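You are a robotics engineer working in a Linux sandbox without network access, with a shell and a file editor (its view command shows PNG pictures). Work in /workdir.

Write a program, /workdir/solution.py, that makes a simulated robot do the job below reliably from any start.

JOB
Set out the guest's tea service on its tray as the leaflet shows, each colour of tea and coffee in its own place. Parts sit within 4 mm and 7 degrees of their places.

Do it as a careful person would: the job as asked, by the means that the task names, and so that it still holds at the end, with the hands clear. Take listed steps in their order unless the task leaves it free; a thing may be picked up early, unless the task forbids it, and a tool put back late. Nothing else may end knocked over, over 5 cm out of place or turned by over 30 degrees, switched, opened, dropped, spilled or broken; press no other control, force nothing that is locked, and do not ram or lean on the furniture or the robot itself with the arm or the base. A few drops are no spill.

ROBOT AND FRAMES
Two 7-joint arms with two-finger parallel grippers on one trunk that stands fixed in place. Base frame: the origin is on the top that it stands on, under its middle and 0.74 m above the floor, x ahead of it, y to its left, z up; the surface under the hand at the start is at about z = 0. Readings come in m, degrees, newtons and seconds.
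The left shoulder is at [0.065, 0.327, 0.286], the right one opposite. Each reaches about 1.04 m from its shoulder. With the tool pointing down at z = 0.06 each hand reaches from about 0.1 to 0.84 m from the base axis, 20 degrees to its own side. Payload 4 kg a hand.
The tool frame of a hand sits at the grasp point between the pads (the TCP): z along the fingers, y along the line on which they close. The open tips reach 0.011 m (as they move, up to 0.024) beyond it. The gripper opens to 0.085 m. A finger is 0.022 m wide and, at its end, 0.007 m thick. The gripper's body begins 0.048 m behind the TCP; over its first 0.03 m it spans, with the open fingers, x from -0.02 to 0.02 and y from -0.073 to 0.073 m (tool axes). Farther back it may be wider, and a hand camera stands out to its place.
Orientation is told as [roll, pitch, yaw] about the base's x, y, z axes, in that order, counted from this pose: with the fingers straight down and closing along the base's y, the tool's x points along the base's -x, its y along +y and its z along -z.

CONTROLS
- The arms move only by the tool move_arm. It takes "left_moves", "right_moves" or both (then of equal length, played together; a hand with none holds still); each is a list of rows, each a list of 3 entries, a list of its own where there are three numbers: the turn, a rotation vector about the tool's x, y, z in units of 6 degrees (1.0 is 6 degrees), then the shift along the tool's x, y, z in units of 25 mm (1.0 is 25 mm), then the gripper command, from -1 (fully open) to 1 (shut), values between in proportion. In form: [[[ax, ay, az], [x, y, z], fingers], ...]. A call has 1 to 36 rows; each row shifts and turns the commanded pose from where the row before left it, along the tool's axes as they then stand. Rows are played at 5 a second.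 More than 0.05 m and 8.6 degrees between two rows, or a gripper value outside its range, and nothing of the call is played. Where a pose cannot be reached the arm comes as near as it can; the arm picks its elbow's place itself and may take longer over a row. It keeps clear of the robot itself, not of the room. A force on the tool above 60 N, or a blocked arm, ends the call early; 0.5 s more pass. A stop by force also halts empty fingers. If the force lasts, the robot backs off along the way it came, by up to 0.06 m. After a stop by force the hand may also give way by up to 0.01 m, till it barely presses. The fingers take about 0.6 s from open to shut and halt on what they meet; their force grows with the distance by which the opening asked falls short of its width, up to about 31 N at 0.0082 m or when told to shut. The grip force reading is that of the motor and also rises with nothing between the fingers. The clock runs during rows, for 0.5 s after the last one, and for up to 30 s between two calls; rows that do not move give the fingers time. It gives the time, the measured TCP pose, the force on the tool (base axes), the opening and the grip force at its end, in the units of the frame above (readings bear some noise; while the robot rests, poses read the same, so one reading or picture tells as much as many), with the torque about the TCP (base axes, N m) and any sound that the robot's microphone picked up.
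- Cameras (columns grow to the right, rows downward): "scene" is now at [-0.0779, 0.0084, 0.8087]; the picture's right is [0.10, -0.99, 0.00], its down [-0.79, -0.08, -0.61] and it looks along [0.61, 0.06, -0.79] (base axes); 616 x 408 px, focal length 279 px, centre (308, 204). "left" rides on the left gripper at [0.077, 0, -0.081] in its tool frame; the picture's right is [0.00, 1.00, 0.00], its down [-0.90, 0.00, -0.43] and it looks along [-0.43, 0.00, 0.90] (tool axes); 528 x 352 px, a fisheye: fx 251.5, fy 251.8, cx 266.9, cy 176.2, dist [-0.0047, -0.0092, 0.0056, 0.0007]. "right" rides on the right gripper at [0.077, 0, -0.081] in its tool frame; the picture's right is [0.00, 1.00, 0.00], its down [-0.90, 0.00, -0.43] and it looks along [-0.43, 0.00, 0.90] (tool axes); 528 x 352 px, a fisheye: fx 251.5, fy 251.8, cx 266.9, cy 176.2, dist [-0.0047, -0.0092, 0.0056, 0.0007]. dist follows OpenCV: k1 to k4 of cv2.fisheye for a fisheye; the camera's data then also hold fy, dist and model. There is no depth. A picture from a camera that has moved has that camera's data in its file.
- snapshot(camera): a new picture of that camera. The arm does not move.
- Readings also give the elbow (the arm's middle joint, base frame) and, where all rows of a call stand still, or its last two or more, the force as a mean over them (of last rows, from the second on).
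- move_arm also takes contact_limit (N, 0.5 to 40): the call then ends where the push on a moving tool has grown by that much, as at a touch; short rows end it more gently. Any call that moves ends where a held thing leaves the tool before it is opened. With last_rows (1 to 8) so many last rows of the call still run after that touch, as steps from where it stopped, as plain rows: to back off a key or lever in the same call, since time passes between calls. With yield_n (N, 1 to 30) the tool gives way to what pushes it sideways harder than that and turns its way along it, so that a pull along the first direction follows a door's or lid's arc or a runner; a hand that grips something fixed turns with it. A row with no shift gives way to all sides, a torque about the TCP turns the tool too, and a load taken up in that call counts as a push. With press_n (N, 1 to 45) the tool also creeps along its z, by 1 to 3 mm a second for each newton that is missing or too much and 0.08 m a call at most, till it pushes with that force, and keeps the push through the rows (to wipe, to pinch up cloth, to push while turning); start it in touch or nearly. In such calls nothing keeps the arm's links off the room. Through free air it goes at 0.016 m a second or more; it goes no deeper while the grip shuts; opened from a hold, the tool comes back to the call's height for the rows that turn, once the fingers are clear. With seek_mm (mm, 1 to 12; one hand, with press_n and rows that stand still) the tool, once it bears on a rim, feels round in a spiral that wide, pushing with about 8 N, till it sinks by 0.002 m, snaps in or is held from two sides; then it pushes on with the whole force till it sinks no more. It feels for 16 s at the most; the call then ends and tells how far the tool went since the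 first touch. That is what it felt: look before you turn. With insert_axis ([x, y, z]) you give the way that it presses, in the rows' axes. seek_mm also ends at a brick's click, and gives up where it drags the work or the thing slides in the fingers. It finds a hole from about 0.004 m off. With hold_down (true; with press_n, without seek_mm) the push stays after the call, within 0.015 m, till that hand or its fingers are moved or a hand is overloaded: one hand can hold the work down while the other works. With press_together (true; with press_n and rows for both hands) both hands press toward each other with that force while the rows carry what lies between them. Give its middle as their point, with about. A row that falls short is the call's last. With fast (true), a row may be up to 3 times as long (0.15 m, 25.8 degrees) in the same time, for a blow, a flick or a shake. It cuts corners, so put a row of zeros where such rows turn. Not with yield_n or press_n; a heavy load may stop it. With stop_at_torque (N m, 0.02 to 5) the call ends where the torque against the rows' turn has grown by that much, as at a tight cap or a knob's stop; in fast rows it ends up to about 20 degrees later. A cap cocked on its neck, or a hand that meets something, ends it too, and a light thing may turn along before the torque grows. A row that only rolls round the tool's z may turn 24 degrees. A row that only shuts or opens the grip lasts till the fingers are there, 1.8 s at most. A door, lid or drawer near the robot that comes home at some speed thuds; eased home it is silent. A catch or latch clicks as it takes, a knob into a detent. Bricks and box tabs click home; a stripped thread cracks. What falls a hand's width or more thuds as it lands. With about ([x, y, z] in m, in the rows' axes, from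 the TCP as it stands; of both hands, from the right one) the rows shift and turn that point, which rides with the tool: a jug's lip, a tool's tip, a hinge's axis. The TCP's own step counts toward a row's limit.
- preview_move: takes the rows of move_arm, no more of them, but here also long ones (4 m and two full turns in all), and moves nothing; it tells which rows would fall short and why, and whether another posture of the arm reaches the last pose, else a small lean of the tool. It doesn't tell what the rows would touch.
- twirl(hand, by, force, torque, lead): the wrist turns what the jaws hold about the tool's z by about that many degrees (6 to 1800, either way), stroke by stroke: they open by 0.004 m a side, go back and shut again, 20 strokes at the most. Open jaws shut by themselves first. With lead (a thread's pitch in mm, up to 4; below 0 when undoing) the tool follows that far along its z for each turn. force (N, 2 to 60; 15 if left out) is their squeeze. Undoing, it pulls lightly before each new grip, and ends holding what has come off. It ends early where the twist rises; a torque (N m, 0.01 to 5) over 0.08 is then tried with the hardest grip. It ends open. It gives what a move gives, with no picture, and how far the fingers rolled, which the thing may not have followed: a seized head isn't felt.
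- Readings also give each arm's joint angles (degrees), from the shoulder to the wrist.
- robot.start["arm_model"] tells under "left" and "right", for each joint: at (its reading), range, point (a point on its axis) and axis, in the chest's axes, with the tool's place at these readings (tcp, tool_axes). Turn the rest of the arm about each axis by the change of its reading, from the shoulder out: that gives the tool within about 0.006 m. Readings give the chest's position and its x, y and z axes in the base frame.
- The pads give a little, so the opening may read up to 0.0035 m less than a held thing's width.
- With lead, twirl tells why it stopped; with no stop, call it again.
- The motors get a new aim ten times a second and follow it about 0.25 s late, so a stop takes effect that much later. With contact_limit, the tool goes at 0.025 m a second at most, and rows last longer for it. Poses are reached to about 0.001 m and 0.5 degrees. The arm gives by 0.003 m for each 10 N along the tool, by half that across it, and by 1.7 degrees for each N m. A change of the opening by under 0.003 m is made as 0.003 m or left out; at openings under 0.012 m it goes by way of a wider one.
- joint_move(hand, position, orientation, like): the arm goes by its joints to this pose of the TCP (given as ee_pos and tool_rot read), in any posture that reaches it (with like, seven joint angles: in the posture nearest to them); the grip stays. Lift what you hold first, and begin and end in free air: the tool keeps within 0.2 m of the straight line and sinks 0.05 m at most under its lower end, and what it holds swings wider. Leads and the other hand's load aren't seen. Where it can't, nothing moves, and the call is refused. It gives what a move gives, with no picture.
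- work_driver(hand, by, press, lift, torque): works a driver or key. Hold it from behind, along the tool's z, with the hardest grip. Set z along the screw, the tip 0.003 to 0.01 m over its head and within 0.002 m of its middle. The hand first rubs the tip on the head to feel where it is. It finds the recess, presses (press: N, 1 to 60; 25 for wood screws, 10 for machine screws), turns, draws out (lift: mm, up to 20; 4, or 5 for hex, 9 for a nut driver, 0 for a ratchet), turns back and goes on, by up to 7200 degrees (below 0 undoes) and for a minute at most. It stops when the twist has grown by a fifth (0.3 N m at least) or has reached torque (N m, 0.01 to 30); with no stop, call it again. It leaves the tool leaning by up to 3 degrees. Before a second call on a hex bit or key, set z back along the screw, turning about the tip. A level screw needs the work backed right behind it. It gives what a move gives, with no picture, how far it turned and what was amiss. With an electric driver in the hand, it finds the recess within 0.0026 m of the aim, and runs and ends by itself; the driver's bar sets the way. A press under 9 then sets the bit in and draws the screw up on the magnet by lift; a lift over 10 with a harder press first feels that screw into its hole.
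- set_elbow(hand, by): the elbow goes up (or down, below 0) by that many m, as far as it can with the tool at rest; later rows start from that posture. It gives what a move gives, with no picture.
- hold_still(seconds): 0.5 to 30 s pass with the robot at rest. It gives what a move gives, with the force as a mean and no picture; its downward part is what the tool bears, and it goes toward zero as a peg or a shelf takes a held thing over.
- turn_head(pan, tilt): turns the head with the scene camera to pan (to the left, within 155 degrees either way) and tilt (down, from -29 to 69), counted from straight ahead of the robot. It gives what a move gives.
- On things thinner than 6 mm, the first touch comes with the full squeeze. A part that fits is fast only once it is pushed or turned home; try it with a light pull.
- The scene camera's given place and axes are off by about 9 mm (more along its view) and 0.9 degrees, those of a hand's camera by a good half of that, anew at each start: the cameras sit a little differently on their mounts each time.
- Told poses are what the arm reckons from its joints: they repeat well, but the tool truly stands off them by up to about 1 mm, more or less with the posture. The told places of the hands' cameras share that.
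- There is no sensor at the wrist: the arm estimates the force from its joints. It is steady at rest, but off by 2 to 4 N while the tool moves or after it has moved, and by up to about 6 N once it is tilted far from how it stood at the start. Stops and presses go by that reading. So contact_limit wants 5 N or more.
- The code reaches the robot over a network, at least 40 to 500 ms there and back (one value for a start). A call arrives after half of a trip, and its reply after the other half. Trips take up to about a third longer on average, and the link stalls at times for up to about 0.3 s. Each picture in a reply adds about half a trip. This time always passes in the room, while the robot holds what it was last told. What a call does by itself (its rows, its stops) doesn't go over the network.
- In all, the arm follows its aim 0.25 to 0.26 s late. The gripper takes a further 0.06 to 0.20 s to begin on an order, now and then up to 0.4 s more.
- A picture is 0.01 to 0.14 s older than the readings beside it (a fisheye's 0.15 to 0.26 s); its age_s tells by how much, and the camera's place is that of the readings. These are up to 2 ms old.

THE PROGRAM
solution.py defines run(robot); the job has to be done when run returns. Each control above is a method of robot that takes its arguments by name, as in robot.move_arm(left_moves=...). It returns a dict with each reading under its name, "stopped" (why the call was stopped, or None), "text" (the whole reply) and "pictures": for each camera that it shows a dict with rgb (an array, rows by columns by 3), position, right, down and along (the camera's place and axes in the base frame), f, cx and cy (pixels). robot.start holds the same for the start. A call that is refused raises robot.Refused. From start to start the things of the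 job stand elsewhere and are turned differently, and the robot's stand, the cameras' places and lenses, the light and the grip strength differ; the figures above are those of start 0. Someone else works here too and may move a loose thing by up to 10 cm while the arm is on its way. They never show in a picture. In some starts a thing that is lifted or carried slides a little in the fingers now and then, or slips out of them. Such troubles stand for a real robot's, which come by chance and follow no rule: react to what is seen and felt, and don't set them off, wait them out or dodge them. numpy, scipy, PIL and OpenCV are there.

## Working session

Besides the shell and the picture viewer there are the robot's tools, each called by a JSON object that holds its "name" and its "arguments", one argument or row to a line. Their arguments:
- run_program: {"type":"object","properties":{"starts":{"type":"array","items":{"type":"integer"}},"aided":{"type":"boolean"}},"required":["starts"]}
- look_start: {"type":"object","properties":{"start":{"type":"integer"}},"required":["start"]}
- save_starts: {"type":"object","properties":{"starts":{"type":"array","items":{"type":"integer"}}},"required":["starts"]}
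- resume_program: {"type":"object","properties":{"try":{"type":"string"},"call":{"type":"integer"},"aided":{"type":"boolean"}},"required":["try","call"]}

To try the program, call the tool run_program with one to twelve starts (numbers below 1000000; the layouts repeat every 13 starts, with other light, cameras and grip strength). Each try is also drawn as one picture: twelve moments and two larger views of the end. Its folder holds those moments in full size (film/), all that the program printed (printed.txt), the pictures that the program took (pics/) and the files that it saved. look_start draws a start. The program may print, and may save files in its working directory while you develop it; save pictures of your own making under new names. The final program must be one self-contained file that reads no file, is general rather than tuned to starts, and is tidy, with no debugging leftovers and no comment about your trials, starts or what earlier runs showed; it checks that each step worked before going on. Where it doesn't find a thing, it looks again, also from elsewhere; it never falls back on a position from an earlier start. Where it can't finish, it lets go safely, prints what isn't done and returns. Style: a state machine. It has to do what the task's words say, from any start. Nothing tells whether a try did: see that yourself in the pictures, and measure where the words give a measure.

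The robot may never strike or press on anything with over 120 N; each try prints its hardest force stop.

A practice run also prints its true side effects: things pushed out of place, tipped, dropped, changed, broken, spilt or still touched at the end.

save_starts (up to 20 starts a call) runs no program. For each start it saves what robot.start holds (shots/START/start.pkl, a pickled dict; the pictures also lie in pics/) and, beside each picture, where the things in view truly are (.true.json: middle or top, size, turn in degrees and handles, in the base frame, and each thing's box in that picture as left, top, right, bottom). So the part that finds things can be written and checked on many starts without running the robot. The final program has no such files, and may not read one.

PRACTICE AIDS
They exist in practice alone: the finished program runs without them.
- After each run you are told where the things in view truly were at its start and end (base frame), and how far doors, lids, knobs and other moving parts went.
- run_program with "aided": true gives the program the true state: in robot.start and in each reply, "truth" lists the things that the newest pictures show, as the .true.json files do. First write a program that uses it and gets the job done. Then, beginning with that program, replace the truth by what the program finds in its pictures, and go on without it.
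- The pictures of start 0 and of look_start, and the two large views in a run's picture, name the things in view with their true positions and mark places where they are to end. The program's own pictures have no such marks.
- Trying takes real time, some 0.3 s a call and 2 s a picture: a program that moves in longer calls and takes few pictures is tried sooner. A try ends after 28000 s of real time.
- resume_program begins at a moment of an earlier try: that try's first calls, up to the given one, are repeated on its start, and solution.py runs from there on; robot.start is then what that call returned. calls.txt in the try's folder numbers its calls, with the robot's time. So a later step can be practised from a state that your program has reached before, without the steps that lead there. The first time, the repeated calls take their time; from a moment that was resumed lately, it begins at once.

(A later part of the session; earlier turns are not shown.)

```bash
cd /workdir && cat src/h_job.py
```

```text
# --------------------------------------------------------------------------- the job

LOOKOUTS = [(0.53, 0.25, 0), (0.53, -0.1, 0), (0.53, 0.55, 0), (0.53, -0.45, 0)]
SURVEY_SPOTS = [(-0.03, 0.28), (-0.11, 0.37), (0.11, 0.34), (0.12, 0.0),
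                (0.11, -0.37), (0.13, -0.5), (0.0, -0.27), (-0.17, -0.35)]
FAR_SPOTS = [(-0.32, 0.33), (-0.32, -0.3), (-0.22, -0.56)]
SURVEY_SIDES = (180, 130, 230, 100, 260, 180)
NUDGES = [(0, 0), (0.8, 0), (-0.7, 0), (0.3, 0.6), (0.3, -0.6), (1.6, 0), (-1.5, 0), (1.2, 0.7), (1.2, -0.7),
          (-0.8, 0.7), (-0.8, -0.7), (2.6, 0), (-2.6, 0)]
HEADROOM = 10 * MM
EASY = 8.0


class State(Enum):
    FIND_TRAY = auto()
    SURVEY = auto()
    SEARCH = auto()
    STUDY = auto()
    CHOOSE = auto()
    DETOUR = auto()
    APPROACH = auto()
    GRASP = auto()
    CARRY = auto()
    AIM = auto()
    FOLLOW_TRAY = auto()
    SEAT = auto()
    SQUARE_UP = auto()
    RELEASE = auto()
    VERIFY = auto()
    RECOVER = auto()
    INSPECT = auto()
    FINISH = auto()
    DONE = auto()


class Job:
    """The state machine: each state is the method of its name, and returns the state that follows."""

    def __init__(self, robot):
        self.rig = Rig(robot)
        self.arms = [Arm(self.rig, side) for side in ("right", "left")]
        self.arm = None             # the arm in use; the other one is parked
        self.tray = self.table = None
        self.loose = []             # the parts that are not yet in place
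        self.seated = {}            # the places that are filled, each with its part
        self.bystanders = []        # things that are no part of the job
        self.last_seen = []         # spots from which a part has gone
        self.setbacks = []          # poses of the tool at which a move has failed
        self.subject = None         # the part that needs a closer look or a detour
        self.plan = None
        self.held = None            # the pose of the held part in the tool's frame
        self.target = None          # the tool's pose that seats it
        self.misses = 0             # how often it has not gone in
        self.tries = Counter()

    def run(self):
        state = State.FIND_TRAY
        while state is not State.DONE:
            try:
                state = getattr(self, state.name.lower())()
            except Exception as trouble:
                print(f"{state.name.lower()}: {trouble}")
                state = State.RECOVER if self.may_try("recover", 30) else State.FINISH

    # ---- what is known

    def may_try(self, what, most):
        self.tries[what] += 1
        return self.tries[what] <= most

    def things(self):
        return [*self.loose, *self.seated.values(), *self.bystanders]

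    def shapes(self, but=None):
        return [thing.shape for thing in self.things() if thing is not but]

    def around(self, point, but=None):
        """The shapes that may hide something at the point."""
        return [(solid, pose) for solid, pose in [*self.shapes(but), *self.table.holders.values()]
                if np.linalg.norm(pose(solid.middle) - point) < solid.reach + 0.11]

    def covers(self, thing):
        """The shapes that may hide the part."""
        return self.around(thing.middle, but=thing) + [(TRAY.cover, self.tray)] * self.table.on_tray(thing.middle)

    def obstacles(self, but=None):
        return Obstacles(self.table.shapes + self.shapes(but), self.table.clutter, self.setbacks)

    def open_places(self):
        return [place for place in LEAFLET_STEPS if place not in self.seated]

    def in_the_way(self, place):
        room = place.on(self.tray)(place.kind.solid.skin)
        return [thing for thing in self.loose if clearance(room, [thing.shape]) < 4 * MM]

    def goals(self, place, thing):
        """The part's poses in the place, unless something else lies there."""
        free = all(other is thing for other in self.in_the_way(place))
        return [place.on(self.tray) @ turned for turned in place.kind.turns * free]

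    def spots(self, thing):
        return free_spots(thing, self.table, self.shapes(but=thing))

    def stands(self, thing, spots):
        """Poses in which the part can stand for the time being; a plate needs its holder or a slot for that."""
        kind, holders = thing.kind, self.table.holders
        if not kind.thin:
            return standing_on(spots, kind)
        poses = [holders[kind][1] @ turned for turned in kind.turns if kind in holders]
        if kind in DIVIDERS and abs(thing.pose.R[2, 1]) > 0.3:
            poses += on_end(kind, self.tray)
        return poses

    def missing(self):
        kinds = Counter(place.kind for place in self.open_places()) - Counter(thing.kind for thing in self.loose)
        return list(kinds.elements())

    def lose(self, thing, where=None):
        self.loose.remove(thing)
        self.last_seen.append(thing.middle if where is None else where)

    def gone(self, thing, views):
        """Whether the views show that the part is no longer where it was."""
        others = self.covers(thing)
        if evidence(thing.kind, thing.pose, views, others)[2] < 0.6:
            return False
        fit = align(thing.kind.solid, thing.pose, views, (3, 3, 3, 0, 0, 0), (6, 3, 1.5), others)
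        return merit(thing.kind, fit.pose, views, others) < 0.25

    def measure(self, thing, views, favour=1.12, more=()):
        """The part as the views show it near where it was, or None; in doubt, a part at its place sits in it."""
        if self.table.on_tray(thing.middle):
            self.refit_tray(thing.middle, views, self.shapes())
        others, place = self.covers(thing), self.open_places()[0]
        fits = [settle(thing.kind, thing.pose, views, self.table, others, (8, 4, 2.5, 1.5, 1.5)), *more]
        if thing.kind is place.kind and np.linalg.norm((thing.pose.p - place.on(self.tray).p)[:2]) < 0.015:
            fits += seated(place, self.tray, views, others, favour)
        if thing.kind.lying and not (thing.kind.thin or thing.studied):
            fits += rivals(thing, views, self.table, others)
        seen = likeliest(fits)
        return seen if seen.merit > 0.32 else None

    def find(self, views, near=None):
        """Adds the missing parts that the views show; the next one may already sit in its place."""
        unmet = [kind for kind in BYSTANDERS if all(thing.kind is not kind for thing in self.bystanders)]
        for thing in detect(self.missing() + unmet, views, self.table, self.things(), near):
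            (self.bystanders if thing.kind in BYSTANDERS else self.loose).append(thing)
            if thing.kind.thin and thing.upright and not self.table.on_tray(thing.middle):
                self.table.holders[thing.kind] = HOLDER, thing.pose
        place = self.open_places()[0]
        if self.tries[place] and place.kind in self.missing():
            self.loose += seated(place, self.tray, views, self.around(place.on(self.tray).p) + [(TRAY.cover, self.tray)])

    def recheck(self, views, places):
        """Opens those of the filled places again whose parts the views show out of them."""
        for place in places:
            if place.kind in DIVIDERS or any(other.at[:2] == place.at[:2] and other.at > place.at for other in self.seated):
                continue
            thing = self.seated.pop(place)
            others = self.covers(thing)
            seen = likeliest([settle(thing.kind, thing.pose, views, self.table, others),
                              *seated(place, self.tray, views, others, 1.3)])
            if self.gone(thing, views):
                self.last_seen.append(thing.middle)
            elif seen.merit > 0.45 and not place.holds(seen, self.tray):
                self.loose.append(seen)
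            else:
                self.seated[place] = thing

    def refit_tray(self, point, views, others):
        """Fits the tray to the views around a point; tells whether they show it there."""
        others = [(solid, pose) for solid, pose in others if np.linalg.norm(pose.p - self.tray.p) < 0.3]
        fit = align(TRAY, self.tray, views, (3, 3, 0, 0, 0, 0.1), (5, 3, 1.5, 1.5), others, pivot=point, focus=point)
        if fit.support > 0.3:
            self.move_tray(fit.pose)
        return fit.support > 0.3

    def move_tray(self, pose):
        """Notes a new pose of the tray, and of everything that goes with it."""
        shift, self.tray = pose @ self.tray.inverse, pose
        if self.table:
            for thing in self.things():
                if self.table.on_tray(thing.middle):
                    thing.pose = shift @ thing.pose
            if self.plan and self.table.on_tray(self.plan.goal.p):
                self.plan.goal = shift @ self.plan.goal
            self.table.tray = pose

    # ---- moving the empty hand

    def use(self, arm):
        if self.arm not in (None, arm):
            self.travel(self.arm.home)
        self.arm = arm

    def travel(self, goal):
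        """Rises until the swing to above goal is clear, swings there and comes down."""
        arm = self.arm
        obstacles = self.obstacles() if self.table else Obstacles([])
        for height in (0.2, 0.25, 0.3, 0.35, 0.4):
            if arm.pose.p[2] < height - 0.01:
                arm.go(arm.raised(arm.aimed, height), pace=0.04, rest=0)
            if arm.asked < FULL_OPEN:
                arm.open_to(FULL_OPEN)
            over = arm.raised(goal, height)
            sweep = arm.sweep(over)
            if sweep and all(obstacles.clear(hand(85), pose, 0.035) for pose in sweep):
                arm.swing(over)
                if arm.off(goal) > 4 * MM:
                    arm.go(goal, pace=0.04, rest=2)
                return
        raise Trouble(f"there is no free way for the {arm.side} hand")

    def look_at(self, target, distance, sides):
        """Pictures of the target from each of the sides; where the reach allows no new side, from a step aside."""
        views, across = [], unit(np.cross(EZ, target - self.arm.chain.shoulder))
        for side in sides:
            for step in (0, -0.06, 0.06):
                pose = viewpoint(self.arm, target + across * step, distance, side)
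                if pose is not None and all(view.tool.apart(pose, [CAMERA]) > 0.025 for view in views):
                    self.travel(pose)
                    views.append(self.arm.look())
                    break
        return views

    def arm_for(self, point):
        return self.arms[int(point[1] > -0.02)]

    # ---- states: looking

    def find_tray(self):
        """Parks the arms, then looks for the tray from high up, from one lookout after the other."""
        for arm in self.arms:
            arm.go(arm.raised(arm.aimed, 0.36))
            arm.swing(arm.home)
        for spread, lookout in itertools.product((20, 180), np.array(LOOKOUTS)):
            self.use(self.arm_for(lookout))
            for view in self.look_at(lookout, 0.44, (180,)):
                score, pose = seek_tray([view], level(*lookout), (0.16, 0.32), spread)
                fit = align(TRAY, pose, [view], (20, 20, 0, 0, 0, 5))
                if score > 0.42 and fit.support > 0.5:
                    self.tray = fit.pose
                    return State.SURVEY
        print("The tray was not found.")
        return State.FINISH

    def survey_with(self, arm, side):
        """Pictures of the tray, and pictures of the arm's half of the table."""
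        self.use(arm)
        outward = (self.tray.p - arm.chain.shoulder) * [1, 1, 0]
        middle = self.tray.p - unit(outward) * np.clip(np.linalg.norm(outward) - 0.62, 0, 0.12)
        of_tray, around = self.look_at(middle + EZ * 0.01, 0.28, (90, 180, 270)), []
        for spot in SURVEY_SPOTS + FAR_SPOTS * (self.table is not None):
            if self.arm_for(self.tray([*spot, 0])) is arm:
                around += self.look_at(self.tray([*spot, 0]), 0.32, (side,))
        if self.arm_for(self.tray.p + EY * 0.1) is arm:
            around += self.look_at(self.tray([-0.1, 0, 0.1]), 0.3, (180,))
        return of_tray, around

    def calibrate_camera(self, arm, of_tray, around):
        """Finds how the arm's camera truly sits, and its colour cast; the first camera also fixes the tray's pose."""
        known = any(other.calibrated for other in self.arms)
        tray = self.tray if known else seek_tray(of_tray, self.tray, (0.05, 0.05), 6)[1]
        mount, fit = calibrate(of_tray + around, arm.mount, tray, known)
        if fit.support > 0.7:
            arm.mount, arm.cast, arm.calibrated = mount, colour_cast(of_tray, fit.pose), True
            self.move_tray(fit.pose)
            for view in of_tray + around:
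                view.cast = arm.cast

    def survey(self):
        """Looks over the whole table, each time from another side, and finds the parts that are not yet in place."""
        if not self.may_try("survey", len(SURVEY_SIDES)):
            return State.FINISH
        arms = sorted(self.arms, key=lambda arm: arm is self.arm_for(self.tray.p + EY * 0.1))
        pictures = [(arm, *self.survey_with(arm, SURVEY_SIDES[self.tries["survey"] - 1])) for arm in arms]
        views = []
        for arm, of_tray, around in reversed(pictures):
            if of_tray and not arm.calibrated:
                self.calibrate_camera(arm, of_tray, around)
            views += (of_tray + around) * arm.calibrated
        if len(views) < 5:
            raise Trouble("the hand cameras do not show the tray")
        first = self.table is None
        if first:
            self.table = Table(self.tray, views, self.seated)
        earlier, self.loose, self.last_seen = self.loose, [], []
        self.find(views)
        for thing in earlier:
            if (thing.kind in self.missing() and not any(overlap(thing, other) for other in self.things())
                    and not self.gone(thing, views)):
                self.loose.append(thing)
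        self.table.map_clutter(views, self.things())
        return State.SURVEY if first and self.missing() else State.CHOOSE

    def search(self):
        """Looks again where something has gone from its spot."""
        spot = self.last_seen.pop() * [1, 1, 0]
        self.use(self.arm_for(spot))
        views = self.look_at(spot, 0.28, (110, 250, 180))
        for thing in list(self.loose):
            if np.linalg.norm((thing.middle - spot)[:2]) < 0.13 and self.gone(thing, views):
                self.loose.remove(thing)
        self.find(views, near=spot)
        return State.SURVEY if self.missing() and not self.last_seen and self.tries["survey"] < 3 else State.CHOOSE

    def study(self):
        """Measures an awkward part, and what stands around it, from all sides."""
        thing = self.subject
        self.use(self.arm_for(thing.middle))
        views = self.look_at(thing.middle, 0.22, (60, 120, 180, 240, 300))
        self.find(views, near=thing.middle)
        if thing.kind.body:
            thing.pose = with_handle(thing.pose, views)
        for other in self.loose + self.bystanders:
< truncated lines 318-332 >
...use(self.arm_for(self.tray.p))
        views = self.look_at(self.tray.p, 0.28, (110, 250, 180))
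        self.refit_tray(self.tray.p, views, self.shapes())
        self.recheck(views, list(self.seated))
        return State.CHOOSE if self.open_places() and self.may_try("inspect", 2) else State.FINISH

    # ---- states: planning

    def cheapest(self, choices, limit=np.inf):
        """The best plan among the choices: each a part, its goals, their place and an extra cost."""
        best = None
        for thing, goals, place, extra in choices:
            arms = {arm: extra + 0.5 * (arm is not self.arm) for arm in self.arms if arm.calibrated}
            best = plan_move(thing, goals, place, arms, self.obstacles(but=thing), best.cost if best else limit) or best
        return best

    def choose(self):
        """Plans the leaflet's next step."""
        if not self.open_places():
            return State.INSPECT
        place = self.open_places()[0]
        for thing in self.loose:
            if place.holds(thing, self.tray):
                self.loose.remove(thing)
                self.seated[place] = thing
                return State.CHOOSE
        if self.last_seen:
            return State.SEARCH
        things = [thing for thing in self.loose if thing.kind is place.kind]
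        if not things:
            return State.SURVEY
        if not self.may_try(place, 30):
            return State.FINISH
        at = place.on(self.tray).p
        strays = self.in_the_way(place) or [thing for thing in self.loose if self.table.on_tray(thing.middle) and (
            thing.kind is place.kind or np.linalg.norm(thing.middle - at) < 0.07)]
        self.plan = self.cheapest([(thing, self.goals(place, thing), place, 3 * np.linalg.norm(thing.middle - at))
                                   for thing in strays or things if thing.kind is place.kind and thing.upright], EASY)
        if self.plan and (self.tries[place] == 1 or self.plan.thing.studied):
            return State.APPROACH
        self.subject = self.plan.thing if self.plan else min(strays or things, key=lambda thing: (
            thing.kind is place.kind, self.tries[thing, "no way"], -thing.middle[2] if strays else thing.pose.tilt))
        return State.DETOUR if self.subject.studied else State.STUDY

    def layovers(self, thing, spots, extra):
        """Choices of laying a fallen part anew, each with the cost of standing it up from there."""
        arms, obstacles = {arm: 0 for arm in self.arms if arm.calibrated}, self.obstacles(but=thing)
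        for spot in spots:
            for pose in lying_on([spot], thing.kind):
                laid = Thing(thing.kind, pose)
                after = plan_move(laid, self.stands(laid, [spot]), None, arms, obstacles, 24)
                if after:
                    yield thing, [pose], None, after.cost + extra

    def clearings(self, thing):
        """Choices of setting aside a part that stands close to this one."""
        skin = thing.pose(thing.kind.solid.skin)
        for other in self.loose:
            if other is not thing and not other.kind.thin and clearance(skin, [other.shape]) < 0.025:
                yield other, standing_on(self.spots(other), other.kind), None, 25

    def detour(self):
        """Plans for an awkward part: a harder move to its place, standing it elsewhere, laying it anew, or making room."""
        thing, place = self.subject, self.open_places()[0]
        spots, again = self.spots(thing), 20 * self.tries[thing.kind, "set aside"]
        aside = 3 + again if thing.upright or thing.kind.thin else 0 if thing.fallen else again
        choices = [(thing, self.stands(thing, spots), None, aside)]
        if thing.kind is place.kind and (thing.kind.thin or not thing.fallen):
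            choices.append((thing, self.goals(place, thing), place, 0 if thing.upright or thing.kind.thin else 8))
        self.plan = self.cheapest(choices, 11) or self.cheapest(
            [*choices, *self.layovers(thing, spots * thing.fallen, 2 + again), *self.clearings(thing)])
        if self.plan is None:
            thing.studied = False
            if self.may_try((thing, "no way"), 2):
                return State.CHOOSE
            print(f"No way was found to move the {thing.kind.name}.")
            return State.FINISH
        return State.APPROACH

    # ---- states: moving one part

    def approach(self):
        """Hovers over the part and measures it from two sides."""
        plan, arm, thing = self.plan, self.plan.arm, self.plan.thing
        self.use(arm)
        hovers = hover_route(arm, thing.pose @ plan.grip, self.obstacles())
        self.travel(hovers[0])
        views = [arm.look()]
        arm.go(hovers[1], rest=2)
        views.append(arm.look())
        for other in list(self.loose):
            if other is not thing and np.linalg.norm(other.middle - thing.middle) < 0.17 and self.gone(other, views):
                self.lose(other)
        seen = self.measure(thing, views)
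        if seen is None:
            self.lose(thing)
        if self.last_seen:
            return State.CHOOSE
        shift, tip = np.linalg.norm(seen.middle - thing.middle), angle_between(seen.pose.R[:, 2], thing.pose.R[:, 2])
        thing.pose, thing.studied = seen.pose, thing.studied and shift < 12 * MM
        if (shift > 7 * MM or tip > 8 and self.may_try((thing, "tipped"), 3)
                or not stances_at(arm, [thing.pose], plan.grip, plan.hold, self.obstacles(but=thing), PICK_GAPS)):
            return State.CHOOSE
        tool, height, arm.asked = thing.pose @ plan.grip, hovers[2].p[2], plan.taking * MM
        arm.go(arm.raised(way_out(tool, height), height), rest=0)
        arm.go(way_out(tool, tool.p[2] + 0.04), pace=0.02)
        return State.GRASP

    def grasp(self):
        """Comes down around the part, makes sure that it is still there, and closes the jaws."""
        plan, arm, thing = self.plan, self.arm, self.plan.thing
        hold, tool = plan.hold, thing.pose @ plan.grip
        if arm.feel(tool.p + EZ * 3 * MM * hold.feel, 4 * MM) < 2 * MM and not self.gone(thing, [arm.look()]):
            if hold.feel:
                rise = arm.feel(tool.p - EZ * 4 * MM, 0.8 * MM, TOUCH - 1) - 3 * MM
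                thing.pose, tool = thing.pose.shifted(EZ * rise * (rise > -2.5 * MM)), tool.shifted(EZ * rise)
                arm.go(tool)
            if arm.close_on(hold.width * MM, hold.squeeze * MM):
                self.held = tool.shifted(tool.R @ (tool.inverse(arm.pose.p) * [1, 0, 1])).inverse @ thing.pose
                self.misses = 0
                return State.CARRY
            arm.open_to(plan.taking * MM)
        self.setbacks.append(tool)
        arm.go(way_out(arm.aimed, tool.p[2] + LIFT))
        self.lose(thing)
        return State.CHOOSE

    def carry(self):
        """Lifts the part a little, rights it if it leans, and brings it over its goal on a low way."""
        plan, arm, solid = self.plan, self.arm, self.plan.thing.kind.solid
        loads, obstacles = [(hand(round(arm.opening / MM)), Pose()), (solid, self.held)], self.obstacles(but=plan.thing)
        lifted = arm.aimed.shifted(EZ * 0.012)
        guided = plan.thing.kind.thin or self.table.on_tray(lifted.p)
        arm.go(lifted if guided else roomiest(lifted, obstacles, loads), pace=0.006, rest=0)
        part = arm.aimed @ self.held
        righted = arm.aimed.turned(unit(np.cross(part.R[:, 2], EZ)) * np.radians(part.tilt), part(solid.middle))
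        if 5 < part.tilt < 35 and all(obstacles.clear(load, righted @ held, 2 * MM) for load, held in loads):
            arm.go(righted, rest=0)
        over = plan.goal.shifted(EZ * (plan.entry + HEADROOM)) @ self.held.inverse
        arm.go(*carrying_route(arm, over, obstacles, loads), pace=0.015, rest=2)
        if abs(arm.joints[2]) > 15 and not links_clear(arm, arm.joints, obstacles):
            arm.lift_elbow()
        return State.AIM

    def aim(self):
        """Finds the tool's pose that puts the held part at its goal, from a picture of both."""
        plan, arm, thing = self.plan, self.arm, self.plan.thing
        if not arm.holding:
            raise Trouble(f"the {thing.kind.name} has slipped out")
        view = arm.look()
        before, self.held = self.held, in_hand(thing, self.held, view, keen=self.misses == 1)
        slid = self.held.apart(before, thing.kind.solid.skin) > 5 * MM
        awkward = reach_cost(arm, plan.goal @ self.held.inverse, self.obstacles(but=thing))[0] == np.inf
        if (slid or awkward) and self.may_try((thing, "slid"), 5):
            return self.replan(plan.place)
        others = self.shapes(but=thing) + [(thing.kind.solid, arm.pose @ self.held)]
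        if (self.table.on_tray(plan.goal.p) and not self.refit_tray(plan.goal.p, [view], others)
                and self.may_try((plan.place, "tray"), 1)):
            return State.FOLLOW_TRAY
        across, (along_pads, across_pads) = unit(arm.aimed.R[:, 1] * [1, 1, 0]), NUDGES[self.misses]
        self.target = plan.goal.shifted((np.cross(across, EZ) * along_pads + across * across_pads) * MM) @ self.held.inverse
        return State.SEAT

    def replan(self, place):
        """Plans anew for the part in the hand: to its place if the grip still allows that, else to a free spot."""
        plan, thing = self.plan, self.plan.thing
        obstacles, spots = self.obstacles(but=thing), self.spots(thing)
        if place:
            choices = [(self.goals(place, thing), place)]
        else:
            choices = [([plan.goal], None)]
        lying = [pose @ turned for pose in lying_on(spots, thing.kind) for turned in thing.kind.turns]
        choices += [(self.stands(thing, spots), None), ([thing.pose, *lying], None)]
        for goals, place in choices:
            changed = plan_put(plan, self.held, goals, place, obstacles)
            if changed:
                self.plan = changed
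                return State.CARRY
        raise Trouble(f"there is nowhere to put the {thing.kind.name}")

    def follow_tray(self):
        """Looks for the tray from higher up, since it does not show where it stood."""
        arm, thing = self.arm, self.plan.thing
        arm.go(arm.raised(arm.aimed, arm.pose.p[2] + 0.12), rest=2)
        view = arm.look()
        fit = align(TRAY, seek_tray([view], self.tray, (0.11, 0.11), 30)[1], [view], (8, 8, 0, 0, 0, 3),
                    others=[(thing.kind.solid, arm.pose @ self.held)])
        if fit.support > 0.35 and fit.pose.apart(self.tray, TRAY.skin) > 4 * MM:
            self.move_tray(fit.pose)
        return self.replan(self.plan.place)

    def seat(self):
        """Lowers the part until it touches, and checks by the height that it has gone in."""
        plan, arm, target = self.plan, self.arm, self.target
        over = target.shifted(EZ * (plan.entry + HEADROOM))
        beyond = 0 if plan.drop > MM else 4 * MM
        arm.go(over, pace=0.01)
        arm.feel(target.p - EZ * beyond, 1.2 * MM)
        short = arm.pose.p[2] - max(target.p[2], min((plan.goal @ plan.grip).p[2], target.p[2] + 2.5 * MM))
        if 2.5 * MM < short < plan.leeway:
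            arm.feel(arm.aimed.p - EZ * (short + beyond), 1.2 * MM, 2 * TOUCH)
        if short < plan.leeway or not arm.holding:
            return State.RELEASE
        arm.go(over, pace=0.008, rest=2)
        self.misses += 1
        if self.misses == len(NUDGES):
            raise Trouble(f"the {plan.thing.kind.name} does not go in")
        return State.SQUARE_UP if plan.place and plan.place.kind in DIVIDERS else State.AIM

    def square_up(self):
        """Presses a divider level on the tray's deck: caught by one end, it may have swung in the jaws."""
        arm = self.arm
        high = arm.aimed.shifted(EZ * 0.02)
        flat = self.target.shifted(self.tray.R @ [0, -BOX[1], REAR_DECK - self.plan.place.at[2]] * MM)
        arm.go(high, flat.at_height(high.p[2]), flat.shifted(EZ * 0.025), pace=0.015)
        lower = arm.feel(flat.p - EZ * 5 * MM, 1.2 * MM, 2 * TOUCH) - 5 * MM
        if abs(lower) > 2.5 * MM:
            self.held = arm.aimed.inverse @ (arm.aimed @ self.held).shifted(-EZ * lower)
        return State.CARRY

    def release(self):
        """Lets go and backs off."""
        plan, arm = self.plan, self.arm
        arm.open_to(plan.leaving * MM, rest=3)
        self.held = None
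        self.tries[plan.thing.kind, "set aside"] = 0 if plan.place else self.tries[plan.thing.kind, "set aside"] + 1
        plan.thing.pose, plan.thing.studied = plan.goal.shifted(-EZ * plan.drop), False
        tool = arm.aimed
        arm.go(way_out(tool, tool.p[2] + 0.02), pace=0.008, rest=0)
        arm.go(way_out(tool, tool.p[2] + 0.055), rest=0)
        arm.open_to(FULL_OPEN, rest=3)
        return State.VERIFY

    def verify(self):
        """Checks in a picture that the part has come to stand where it should."""
        plan, thing = self.plan, self.plan.thing
        seen = self.measure(thing, [self.arm.look()], favour=1.26)
        if seen and (plan.place is None or plan.place.holds(seen, self.tray)):
            thing.pose = seen.pose
            return State.CHOOSE
        self.subject = thing
        return State.STUDY

    # ---- states: when something has gone wrong, and the end

    def let_go(self):
        """Sets down what the hand still holds right where it is, and backs off."""
        arm = self.arm
        while arm.holding and arm.pose.p[2] > 0 and arm.feel(arm.aimed.p - EZ * 0.05, 2 * MM) < 2 * MM:
            pass
        self.lose(self.plan.thing, (arm.pose @ self.held).p)
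        self.held = None
        arm.open_to(self.plan.taking * MM, rest=3)
        arm.go(arm.raised(arm.aimed, arm.pose.p[2] + LIFT), pace=0.015)

    def recover(self):
        """Puts back what is still in the hand; what has slipped out is sought where the hand stood."""
        if self.table is None:
            return State.FIND_TRAY if self.may_try("start", 3) else State.FINISH
        if self.plan:
            self.setbacks += [self.plan.thing.pose @ self.plan.grip, self.plan.goal @ self.plan.grip]
        if self.held is None:
            if self.tries["recover"] % 2:
                self.travel(self.arm.home)
            return State.CHOOSE
        if self.arm.holding and self.may_try((self.plan.thing, "put back"), 2):
            self.plan, self.misses = replace(self.plan, goal=self.plan.thing.pose, place=None), 0
            return self.replan(None)
        self.let_go()
        return State.CHOOSE

    def finish(self):
        """Frees and parks the hands, and tells what is not done."""
        for place in self.open_places():
            print(f"Not done: the {place.kind.name} is not in its place.")
        try:
            if self.held is not None:
                self.let_go()
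            if self.arm is not None:
                self.travel(self.arm.home)
        except Trouble as trouble:
            print(f"finish: {trouble}")
        return State.DONE


def run(robot):
    Job(robot).run()
```

```bash
cd /workdir && cat src/f_finding.py
```

```text
# --------------------------------------------------------------------------- the table and what stands on it

CELL = 3 * MM
TILE = 0.05
TABLE_HUE = Hue((0.055, -0.085), (0.08, -0.125), 0.02)
MAT_HUE = Hue((-0.11, 0.11), (-0.16, 0.15), 0.025)


def tints(views, points, hue, blur=1.0, bridge=1):
    """For each view and point: how like the hue the picture is there, and how much that view counts.

    Gaps in the colour of up to bridge pixels are filled."""
    likeness, weights = [], []
    for view in views:
        at = view.cells(view.project(points))
        filled = cv2.morphologyEx(view.likeness(hue), cv2.MORPH_CLOSE, np.ones((bridge, bridge), np.uint8))
        likeness.append(cv2.GaussianBlur(filled, (0, 0), blur)[at])
        weights.append(np.float32(~view.blocked[at] / np.linalg.norm(points - view.eye, axis=1) ** 2))
    return np.array(likeness), np.array(weights)


def mean_tint(views, points, hue, blur=1.0, bridge=1):
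    likeness, weights = tints(views, points, hue, blur, bridge)
    return (likeness * weights).sum(axis=0) / (weights.sum(axis=0) + 1)


def clearance(points, shapes, enough=0.03):
    """The least distance from the points to the shapes (pairs of solid and pose), up to enough."""
    least = enough
    for solid, pose in shapes:
        near = points[np.linalg.norm(points - pose(solid.middle), axis=1) < solid.reach + least]
        if len(near):
            least = min(least, solid.distance(pose.inverse(near)).min())
    return least


class Table:
    """What stays put: the top, the tray, the mats, the leaflet, and things that are no part of the job.

    filled holds the tray's places that have their parts."""

    def __init__(self, tray, views, filled):
        self.tray, self.filled = tray, filled
        self.frame = tray @ Pose([-0.45, -0.7, 0])
        self.size = (250, 440)
        self.cells = self.frame(np.array(list(np.ndindex(*self.size, 1))) * CELL)
        self.leaflet = self.find_leaflet(views)
        self.mats = self.find_mats(views)
        self.holders = {}
        taken = self.under([(TRAY, tray), *self.mats], 6 * MM)
        bare = self.opened(mean_tint(views, self.cells, TABLE_HUE) > 0.5) | taken
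        labels, _ = ndimage.label(bare)
        self.top = np.zeros(self.size, bool)
        self.top[ndimage.find_objects(labels)[labels[self.index(tray.p)] - 1]] = True
        local = self.leaflet.inverse(self.cells)
        self.behind_leaflet = ((local[:, 2] < 0) & (np.abs(local[:, 1]) < 0.216)).reshape(self.size)
        self.clutter = np.zeros((0, 3))

    def index(self, points):
        at = np.round(self.frame.inverse(points)[..., :2] / CELL).astype(int)
        return at[..., 0].clip(0, self.size[0] - 1), at[..., 1].clip(0, self.size[1] - 1)

    def opened(self, mask, size=3):
        return ndimage.binary_opening(mask.reshape(self.size), np.ones((size, size)))

    def under(self, shapes, margin):
        """The cells that the shapes stand over."""
        mask = np.zeros(self.size, np.uint8)
        for solid, pose in shapes:
            cv2.fillConvexPoly(mask, cv2.convexHull(np.c_[self.index(pose(solid.skin))[::-1]].astype(np.int32)), 1)
        return ndimage.distance_transform_edt(mask == 0) * CELL <= margin

    def find_leaflet(self, views):
        shifts, best = grid(0.07, 0.1, 4 * MM), []
        for yaw in np.arange(-12, 12.1, 1.2):
            pose = self.tray @ Pose([-0.19, 0, 8 * MM], about(EZ, yaw) @ about(EY, 59))
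            fits, seen = np.sum([agreement(LEAFLET, pose, view, shifts, 80) for view in views], axis=0)
            score = fits / (seen + 0.2)
            best.append((score.max(), pose.shifted(shifts[score.argmax()])))
        score, pose = max(best, key=lambda pair: pair[0])
        if score < 0.2:
            raise Trouble("the leaflet's stand was not found")
        return align(LEAFLET, pose, views, (10, 10, 0, 0, 0, 3)).pose

    def find_mats(self, views):
        labels, count = ndimage.label(self.opened(mean_tint(views, self.cells + EZ * MAT, MAT_HUE) > 0.4))
        patches = [self.cells[labels.ravel() == label] for label in range(1, count + 1)]
        mats = []
        for side in (-1, 1):
            own = [patch for patch in patches
                   if len(patch) > 150 and 0.15 < side * self.tray.inverse(patch.mean(axis=0))[1] < 0.46]
            if own:
                centre, size, yaw = cv2.minAreaRect(np.vstack(own)[:, :2].astype(np.float32))
                x, y = (np.array(size) + CELL) / 2 / MM
                mats.append((Solid(Block((-x, -y, 0), (x, y, MAT / MM))), level(*centre, 0, yaw)))
        return mats

    def map_clutter(self, views, things):
        """Notes where things stand that are no part of the job, from the colour of the top."""
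        bare = np.zeros(len(self.cells), bool)
        for hue, z in ((TABLE_HUE, 0.0), (MAT_HUE, MAT)):
            likeness, weights = tints(views, self.cells + EZ * z, hue)
            bare |= ((likeness > 0.3) & (weights > 0)).any(axis=0)
        known = self.under([(TRAY, self.tray), *self.mats, *(thing.shape for thing in things)], 12 * MM)
        strange = (~bare & (weights > 0).any(axis=0)).reshape(self.size) & ~known & ~self.behind_leaflet
        strange = self.opened(strange & ndimage.binary_erosion(self.top, iterations=5), 5)
        spread = np.indices(self.size).sum(axis=0) % 2 == 0
        self.clutter = np.vstack([self.cells[(strange & spread).ravel()] + EZ * z for z in (0.02, 0.04, 0.06, 0.08)])

    def inside_mat(self, points):
        """How far the points lie inside a mat's border; below zero outside."""
        return np.max([np.full(len(points), -1.0)] + [(mat.pieces[0].half - np.abs(pose.inverse(points)))[:, :2].min(axis=1)
                                                      for mat, pose in self.mats], axis=0)

    def on_tray(self, point):
        return bool((np.abs(self.tray.inverse(point)) < TRAY.pieces[0].half)[:2].all())

    def supports(self, points):
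        """The lowest and the highest level at which a part may stand at each of the points."""
        local, inside = self.tray.inverse(points), self.inside_mat(points)
        deck = np.max([(np.abs(local - piece.middle) < piece.half)[:, :2].all(axis=1) * 2 * piece.half[2]
                       for piece in TRAY.pieces], axis=0)
        levels = np.c_[np.where(deck > 0, 7.5 * MM, MAT * (inside > 6 * MM)), np.maximum(deck, MAT * (inside > -0.02))]
        for place in self.filled:
            if place.kind is PLATE:
                levels[np.linalg.norm(local[:, :2] / MM - place.at[:2], axis=1) < 52] = 16 * MM, 22 * MM
        return levels

    @property
    def shapes(self):
        return [(TRAY, self.tray), (LEAFLET_STAND, self.leaflet), *self.mats, *self.holders.values()]


# --------------------------------------------------------------------------- finding the parts

def best_views(views, point, most=3):
    """The views that show a point best, each with a weight."""
    weighed = [(view.eye[2] ** 0.5 / np.linalg.norm(view.eye - point) ** 2.5, view) for view in views
               if view.sees(point + grid(0.02, 0.02, 0.02)).mean() > 0.3]
    weighed = sorted(weighed, key=lambda pair: -pair[0])[:most]
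    return [(weight / weighed[0][0], view) for weight, view in weighed]


def edge_fits(solid, pose, view, others=()):
    """How well each visible point of the outline lies on an edge of the picture, from -1 to 1."""
    points, tangents = visible_outline(solid, pose, view, others)
    if len(points) < 3:
        return np.zeros(0)
    pixels, normals, _ = view.trace(points, tangents)
    return (view.flow[view.cells(pixels)] * doubled(normals)).sum(axis=1)


def evidence(kind, pose, views, others=()):
    """How well the pictures bear out the part at this pose: its edges, its colour, and how much of it shows."""
    edges = colour = shown = tinted = 0.0
    for weight, view in best_views(views, pose(kind.solid.middle)):
        fits = edge_fits(kind.solid, pose, view, others)
        share = weight / len(kind.solid.outline(pose.inverse(view.eye))[0])
        edges, shown = edges + share * fits.sum(), shown + share * len(fits)
        core = pose(kind.solid.core)
        core = core[unhidden(core, view, others)]
        colour += weight * view.likeness(kind.hue, view.cells(view.project(core))).sum()
        tinted += weight * len(core)
    return edges / (shown + 0.05), colour / (tinted + 2), shown


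def merit(kind, pose, views, others=()):
    """One figure for the evidence. Colour counts less with a cup, whose inside may lie in deep shade."""
    edges, colour, shown = evidence(kind, pose, views, others)
    return edges * min(1.0, (0.8 if kind.body else 0.5) + colour / 0.7) if shown > 0.2 else 0.0


def judged(kind, fit, views, others, favour):
    """The part at a fitted pose, its figures scaled by how likely such a pose is: the more upright the likelier."""
    score, favour = merit(kind, fit.pose, views, others), favour * (1 - fit.pose.tilt / 2500)
    return Thing(kind, fit.pose, favour * score, favour * (score + fit.support))


def likeliest(things):
    return max(things, key=lambda thing: thing.rank)


def stances(kind, fallen):
    """The ways a part may be turned, standing or lying."""
    step = np.degrees(4.5 * MM / kind.solid.reach)
    on_end = np.arange(0, 360 / kind.fold, step) if kind.fold > 1 else [0]
    if fallen and kind.lying:
        return [about(EZ, yaw) @ about(EY, tilt) @ about(EZ, 90) for tilt in kind.lying
                for yaw in (np.arange(0, 360, 1.4 * step) if tilt < 180 else on_end)]
    return [about(EZ, yaw) for yaw in on_end]


def rest_height(solid, R):
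    return -(solid.skin @ R[2]).min()


def resting(kind, spots, turns):
    """The part's poses on each of the spots, turned to each of the given axes."""
    return [Pose(spot - R @ kind.solid.middle * [1, 1, 0] + EZ * rest_height(kind.body or kind.solid, R), R)
            for spot in spots for R in turns]


def suspects(kind, fallen, cells, views, table):
    """The poses at which the part's outline and colour best match the pictures, best first."""
    body, turns = kind.body or kind.solid, stances(kind, fallen)
    if kind.thin and not fallen:
        cells = cells[table.inside_mat(cells) > 0.01]
    if not len(cells):
        return []
    floors = table.supports(cells)
    height = rest_height(body, turns[0]) + body.core.mean(axis=0) @ turns[0][2]
    middles = cells + EZ * (floors.mean(axis=1) + height)[:, None]
    tint = mean_tint(views, middles, kind.hue, blur=2.0, bridge={CARTON: 21, BOTTLE: 1 + 44 * fallen}.get(body, 1))
    chosen = np.flatnonzero(tint > 0.18)
    keys = np.floor(cells[chosen, :2] / TILE) @ [1000, 1]
    tiles = sorted((chosen[keys == key] for key in np.unique(keys)), key=lambda tile: -np.sort(tint[tile])[-30:].sum())
    found = []
    for tile in tiles[:200 if len(turns) == 1 else 20]:
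        twice = tile[floors[tile, 1] > floors[tile, 0]]
        spots = np.vstack([cells[tile] + EZ * floors[tile, :1], cells[twice] + EZ * floors[twice, 1:]])
        centre, seeing, best = spots.mean(axis=0), best_views(views, middles[tile].mean(axis=0)), []
        for R in turns:
            pose = Pose(centre - R @ body.middle * [1, 1, 0] + EZ * rest_height(body, R), R)
            total, shown = np.zeros(len(spots)), 0.25
            for weight, view in seeing:
                fits, seen = agreement(body, pose, view, spots - centre, most=50)
                total, shown = total + weight * fits, shown + weight * seen
            score = total / shown + 0.2 * tint[np.r_[tile, twice]]
            best.append((score.max(), pose.shifted(spots[score.argmax()] - centre)))
        found += sorted(best, key=lambda pair: -pair[0])[:3 if fallen else 1]
    return [pose for _, pose in sorted(found, key=lambda pair: -pair[0])]


def with_handle(pose, views):
    """Turns a cup about its axis to where the pictures show its handle: by its edges, and as white beside the cup."""
    def score(turned):
        total = 0.0
        for view in views:
            rod = turned(HANDLE.pieces[0].points)
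            rod = rod[unhidden(rod + 0.1 * unit(rod - view.eye), view, [(CUP_BODY, pose)])]
            total += (edge_fits(HANDLE, turned, view, [(CUP_BODY, pose)]) - 0.2).sum()
            total += 0.6 * (view.likeness(WHITE, view.cells(view.project(rod))) - 0.5).sum()
        return total

    turns = [pose @ Pose(R=about(EZ, spin)) for spin in range(0, 360, 5)]
    return max((turned for turned in turns if turned(HANDLE.skin)[:, 2].min() > -6 * MM), key=score, default=pose)


def right_way_up(thing, pose, views):
    """A plate's pose, or that turned top for foot: as its notch or print shows, or else as it was before."""
    solid, sign = thing.kind.solid, np.array(thing.kind.sign) * MM
    facing = [view for view in views
              if view.sees(pose(solid.core)).all() and abs(unit(view.eye - pose.p) @ pose.R[:, 1]) > 0.6]

    def score(choice):
        return (sum(np.linalg.norm(view.flow[view.cells(view.project(choice(sign)))], axis=1).sum() for view in facing),
                choice.R[:, 2] @ thing.pose.R[:, 2])

    return max((pose, pose @ Pose(2 * solid.middle, about(EX, 180))), key=score)


def afloat(solid, pose, table):
    """How far the part's lowest point lies over the levels at which it may rest there, or under them."""
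    skin = pose(solid.skin)
    lowest = skin[skin[:, 2].argmin()]
    low, high = table.supports(lowest[None])[0]
    return lowest[2] - np.clip(lowest[2], low, low if 5 < pose.tilt < 35 and not table.on_tray(lowest) else high)


def nearest_rest(kind, R):
    """The axes nearest to R with which the part rests on a level top."""
    axis, tilts = R[:, 2], (0, *kind.lying)
    if kind.fold > 1:
        axis, tilts = max([*R.T, *-R.T], key=lambda side: side[2]), (0,)
    tilt = angle_between(axis, EZ)
    return about(unit(np.cross(EZ, axis)), min(tilts, key=lambda rest: abs(rest - tilt)) - tilt) @ R


def settle(kind, pose, views, table, others=(), spans=(4, 2.5, 1.5, 1.5)):
    """Fits a part to the pictures: at rest on the level under it, unless another pose is clearly better."""
    solid, middle = kind.solid, pose(kind.solid.middle)
    views = [view for _, view in best_views(views, middle)]
    floors, spin = table.supports(middle[None])[0], 6 if kind.fold else 0
    flats = resting(kind, [np.r_[middle[:2], floor] for floor in np.unique(floors)], [nearest_rest(kind, pose.R)])
    if solid is CARTON and views:
        shifts = grid(0.012, 0.012, 0.002)
        flats += [flat.shifted(shifts[sum(agreement(solid, flat, view, shifts)[0] for view in views).argmax()])
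                  for flat in flats]
    if kind.thin and abs(pose.R[2, 0]) > 0.95:
        edge, foot = np.cross(flats[0].R[:, 1], EZ), np.r_[middle[:2], floors[0]]
        flats += [flats[0].turned(edge * np.radians(lean), foot) for lean in (-6, -3, 3, 6)]
    starts, fits = [pose], []
    for flat in flats:
        fit = align(solid, flat, views, (6, 6, 0, 0, 0, 8 if 35 < flat.tilt < 145 else spin), spans, others)
        fits.append(judged(kind, fit, views, others, 1.06))
    if pose.tilt < 35 and floors[0] < floors[1] and not kind.thin:
        flat = likeliest(fits).pose
        for yaw in range(0, 360, 45):
            astride = flat.turned(about(EZ, yaw) @ EX * (floors[1] - floors[0]) / solid.reach * 0.7, flat(solid.middle))
            astride = astride.at_height(floors[0] + rest_height(solid, astride.R))
            starts.append(align(solid, astride, views, (6, 6, 0, 0, 0, 0), spans, others).pose)
    for start in starts:
        fit = align(solid, start, views, (6, 6, 4, 10, 10, spin), spans if start is pose else spans[-3:], others, start.R)
        gap = afloat(solid, fit.pose, table) / MM
        off_rest = max(angle_between(fit.pose.R[:, 2], flats[0].R[:, 2]), angle_between(fit.pose.R[2], flats[0].R[2]))
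        if abs(gap) > 3.5 or off_rest > 4:
            skin = fit.pose(solid.skin)
            propped = np.ptp(table.supports(skin)) > 0 or clearance(skin, others) < 5 * MM
            favour = np.interp(gap, (-12, -2, 2, 10), (0.65, 1, 1, 0.88)) * (1 if propped else 0.88)
            fits.append(judged(kind, fit, views, others, favour))
    return likeliest(fits)


def follow_up(kind, pose, views, table, others):
    """The part fitted from a suspect pose: a list of one, or of none if the pictures do not bear it out at all."""
    if kind.body:
        seeing = [view for _, view in best_views(views, pose.p)]
        pose = with_handle(align(kind.body, pose, seeing, (6, 6, 3, 4, 4, 0), axes=pose.R).pose, seeing)
    return [settle(kind, pose, views, table, others)] if merit(kind, pose, views, others) > 0.15 else []


def rivals(thing, views, table, others):
    """Fits of the part about where it was seen, but resting another way up."""
    def differs(pose):
        return angle_between(pose.R[:, 2], thing.pose.R[:, 2]) > 30

    cells, fits = table.cells[np.linalg.norm((table.cells - thing.middle)[:, :2], axis=1) < 0.02], []
    for fallen in (False, True):
        for pose in list(filter(differs, suspects(thing.kind, fallen, cells, views, table)))[:4]:
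            fits += follow_up(thing.kind, pose, views, table, others)
    return [fit for fit in fits if differs(fit.pose)]


@lru_cache(maxsize=None)
def attitudes(kind):
    """Axes that are spread evenly over all the ways in which the part can be turned."""
    step, most = min(np.degrees(9 * MM / kind.solid.reach), 15), 180 if kind.lying else 50
    return [about(EZ, yaw) @ about(EY, tilt) @ about(EZ, spin) for tilt in np.arange(step / 2, most, step)
            for yaw in np.arange(0, 360, step / np.sin(np.radians(tilt)))
            for spin in (np.arange(0, 360 / kind.fold, step) if kind.fold > 1 else [0])]


def tumbled(kind, point, views, table, others):
    """Fits of a part near the point, however it may lean."""
    body, seeing = kind.body or kind.solid, [view for _, view in best_views(views, point)]
    if not seeing:
        return []
    soft, ray = [view.softened() for view in seeing], unit(point - seeing[0].eye)
    deep = np.vstack([grid(3 * MM, 3 * MM, 3 * MM) + ray * depth * MM for depth in range(-24, 25, 4)])
    poses = [Pose(point - R @ body.middle, R) for R in attitudes(kind)]
    for looks, shifts, keep in ((soft[:1], grid(0.016, 0.016, 0.004), 80), (soft, deep, 16)):
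        scores = [sum(agreement(body, pose, view, shifts, 50)[0] for view in looks) for pose in poses]
        poses = [poses[i].shifted(shifts[scores[i].argmax()]) for i in np.argsort(-np.max(scores, axis=1))[:keep]]
    fits = [align(body, pose, seeing, (6, 6, 6, 10, 10, 10 * (kind.fold > 1)), (6, 4, 2.5, 1.5), others, pose.R)
            for pose in poses]
    return [thing for fit in sorted(fits, key=lambda fit: -fit.support)[:3]
            for thing in follow_up(kind, fit.pose, views, table, others)]


def seated(place, tray, views, others, favour=1.12):
    """The part with its foot in its place, where it may lean a little: a list of one, if the pictures show it there."""
    kind, fits = place.kind, []
    views = [view for _, view in best_views(views, place.on(tray).p)]
    for lean in (0, -2.5, 2.5) if kind is WELCOME else (0,):
        start = place.on(tray) @ Pose(R=about(EX, lean))
        slack = (1.2, 1.2, 0.3, 1.5, 1.5, {0: 0, 2: 0.5}.get(kind.fold, 4))
        fit = align(kind.solid, start, views, slack, (5, 3, 1.5, 1.5), others, pivot=start.p)
        fits.append(judged(kind, fit, views, others, favour))
    return [likeliest(fits)] if likeliest(fits).merit > 0.35 * favour else []


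def overlap(thing, other):
    """Whether two parts claim the same room."""
    apart = np.linalg.norm(thing.middle - other.middle)
    return apart < 0.012 or apart < 0.15 and any(
        clearance(a.pose(np.vstack([a.kind.solid.core, a.kind.solid.skin])), [b.shape]) < -1.2 * MM - 0.04 * apart
        for a, b in ((thing, other), (other, thing)))


def detect(wanted, views, table, known, near=None):
    """Looks in the views for the wanted parts (a list of kinds), clear of the known ones: standing, lying, then leaning."""
    found, guesses = [], []
    for fallen, leaning, enough in ((False, False, 0.52), (True, False, 0.4), (True, True, 0.45)):
        missing = list(wanted)
        for thing in found:
            missing.remove(thing.kind)
        free = ndimage.binary_dilation(table.top, iterations=2) & ~table.behind_leaflet
        taken = [thing.shape for thing in known + found if not (thing.kind is PLATE and thing in table.filled.values())]
        cells = table.cells[(free & ~table.under(taken, 0)).ravel()]
        if near is not None:
            cells = cells[np.linalg.norm((cells - near)[:, :2], axis=1) < 0.16]
        for kind in dict.fromkeys(missing):
            for pose in suspects(kind, fallen, cells, views, table)[:1 if leaning else 2 * missing.count(kind) + 3]:
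                others = [thing.shape for thing in known + found if np.linalg.norm(thing.pose.p - pose.p) < 0.15]
                if leaning:
                    guesses += tumbled(kind, pose(kind.solid.middle), views, table, others)
                else:
                    guesses += follow_up(kind, pose, views, table, others)
        for guess in sorted(guesses, key=lambda thing: -thing.rank):
            if guess.merit > enough and guess.kind in missing and not any(overlap(guess, other) for other in known + found):
                missing.remove(guess.kind)
                found.append(guess)
    return found


def in_hand(thing, held, view, keen):
    """The held part's pose in the tool's frame, from a picture.

    The part may have slid along the pads or swung about the line between them; keen takes any sign of that.
    A heavy part that was picked up from its side is likely to have swung."""
    kind = replace(thing.kind, solid=CAPSULE_CLOSE_UP) if thing.kind.solid is CAPSULE else thing.kind
    solid, pose, closing = kind.solid, view.tool @ held, view.tool.R[:, 1]
    endwise = abs(closing @ pose.R[:, 2]) > 0.7
    upright = view.tool.R[:, 2] if endwise else pose.R[:, 2]
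    axes, spin = np.c_[np.cross(closing, upright), closing, upright], 3 * (kind.fold == 1 and not endwise)
    most_doubt = 0.08 if thing.fallen and kind in (COFFEE_CUP, WATER) else 1.0

    def fitted(start, slack):
        fit = align(solid, start, [view], slack, (5, 3, 1.5, 1.5), axes=axes, pivot=start(solid.middle * EZ))
        return merit(kind, fit.pose, [view]) + 0.1 * np.log(fit.count + 1), fit.pose

    if kind.thin and abs(closing @ pose.R[:, 1]) > 0.7:
        return held
    steady = fitted(pose, (1.0, 0.5, 0, 0, 0, spin))
    shifts, starts = grid(0.014, 0.014, 0.002)[:, :2] @ view.tool.R[:, ::2].T, [pose]
    for swing in range(-60, 61, 4):
        swung = pose.turned(closing * np.radians(swing), view.tool(EZ * 0.01))
        fits, seen = agreement(solid, swung, view, shifts)
        starts.append(swung.shifted(shifts[(fits / (seen + 0.4) - 3 * np.linalg.norm(shifts, axis=1)).argmax()]))
    choices = [(steady[0] + 0.06 * (not keen), steady[1])]
    for start in starts:
        score, slid = fitted(start, (3, 0.4, 4, 0, 6, spin))
        moved = slid.apart(pose, solid.core)
        choices.append((score - min(6 * moved + (moved / 0.035) ** 2, most_doubt), slid))
    return view.tool.inverse @ max(choices, key=lambda pair: pair[0])[1]
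```

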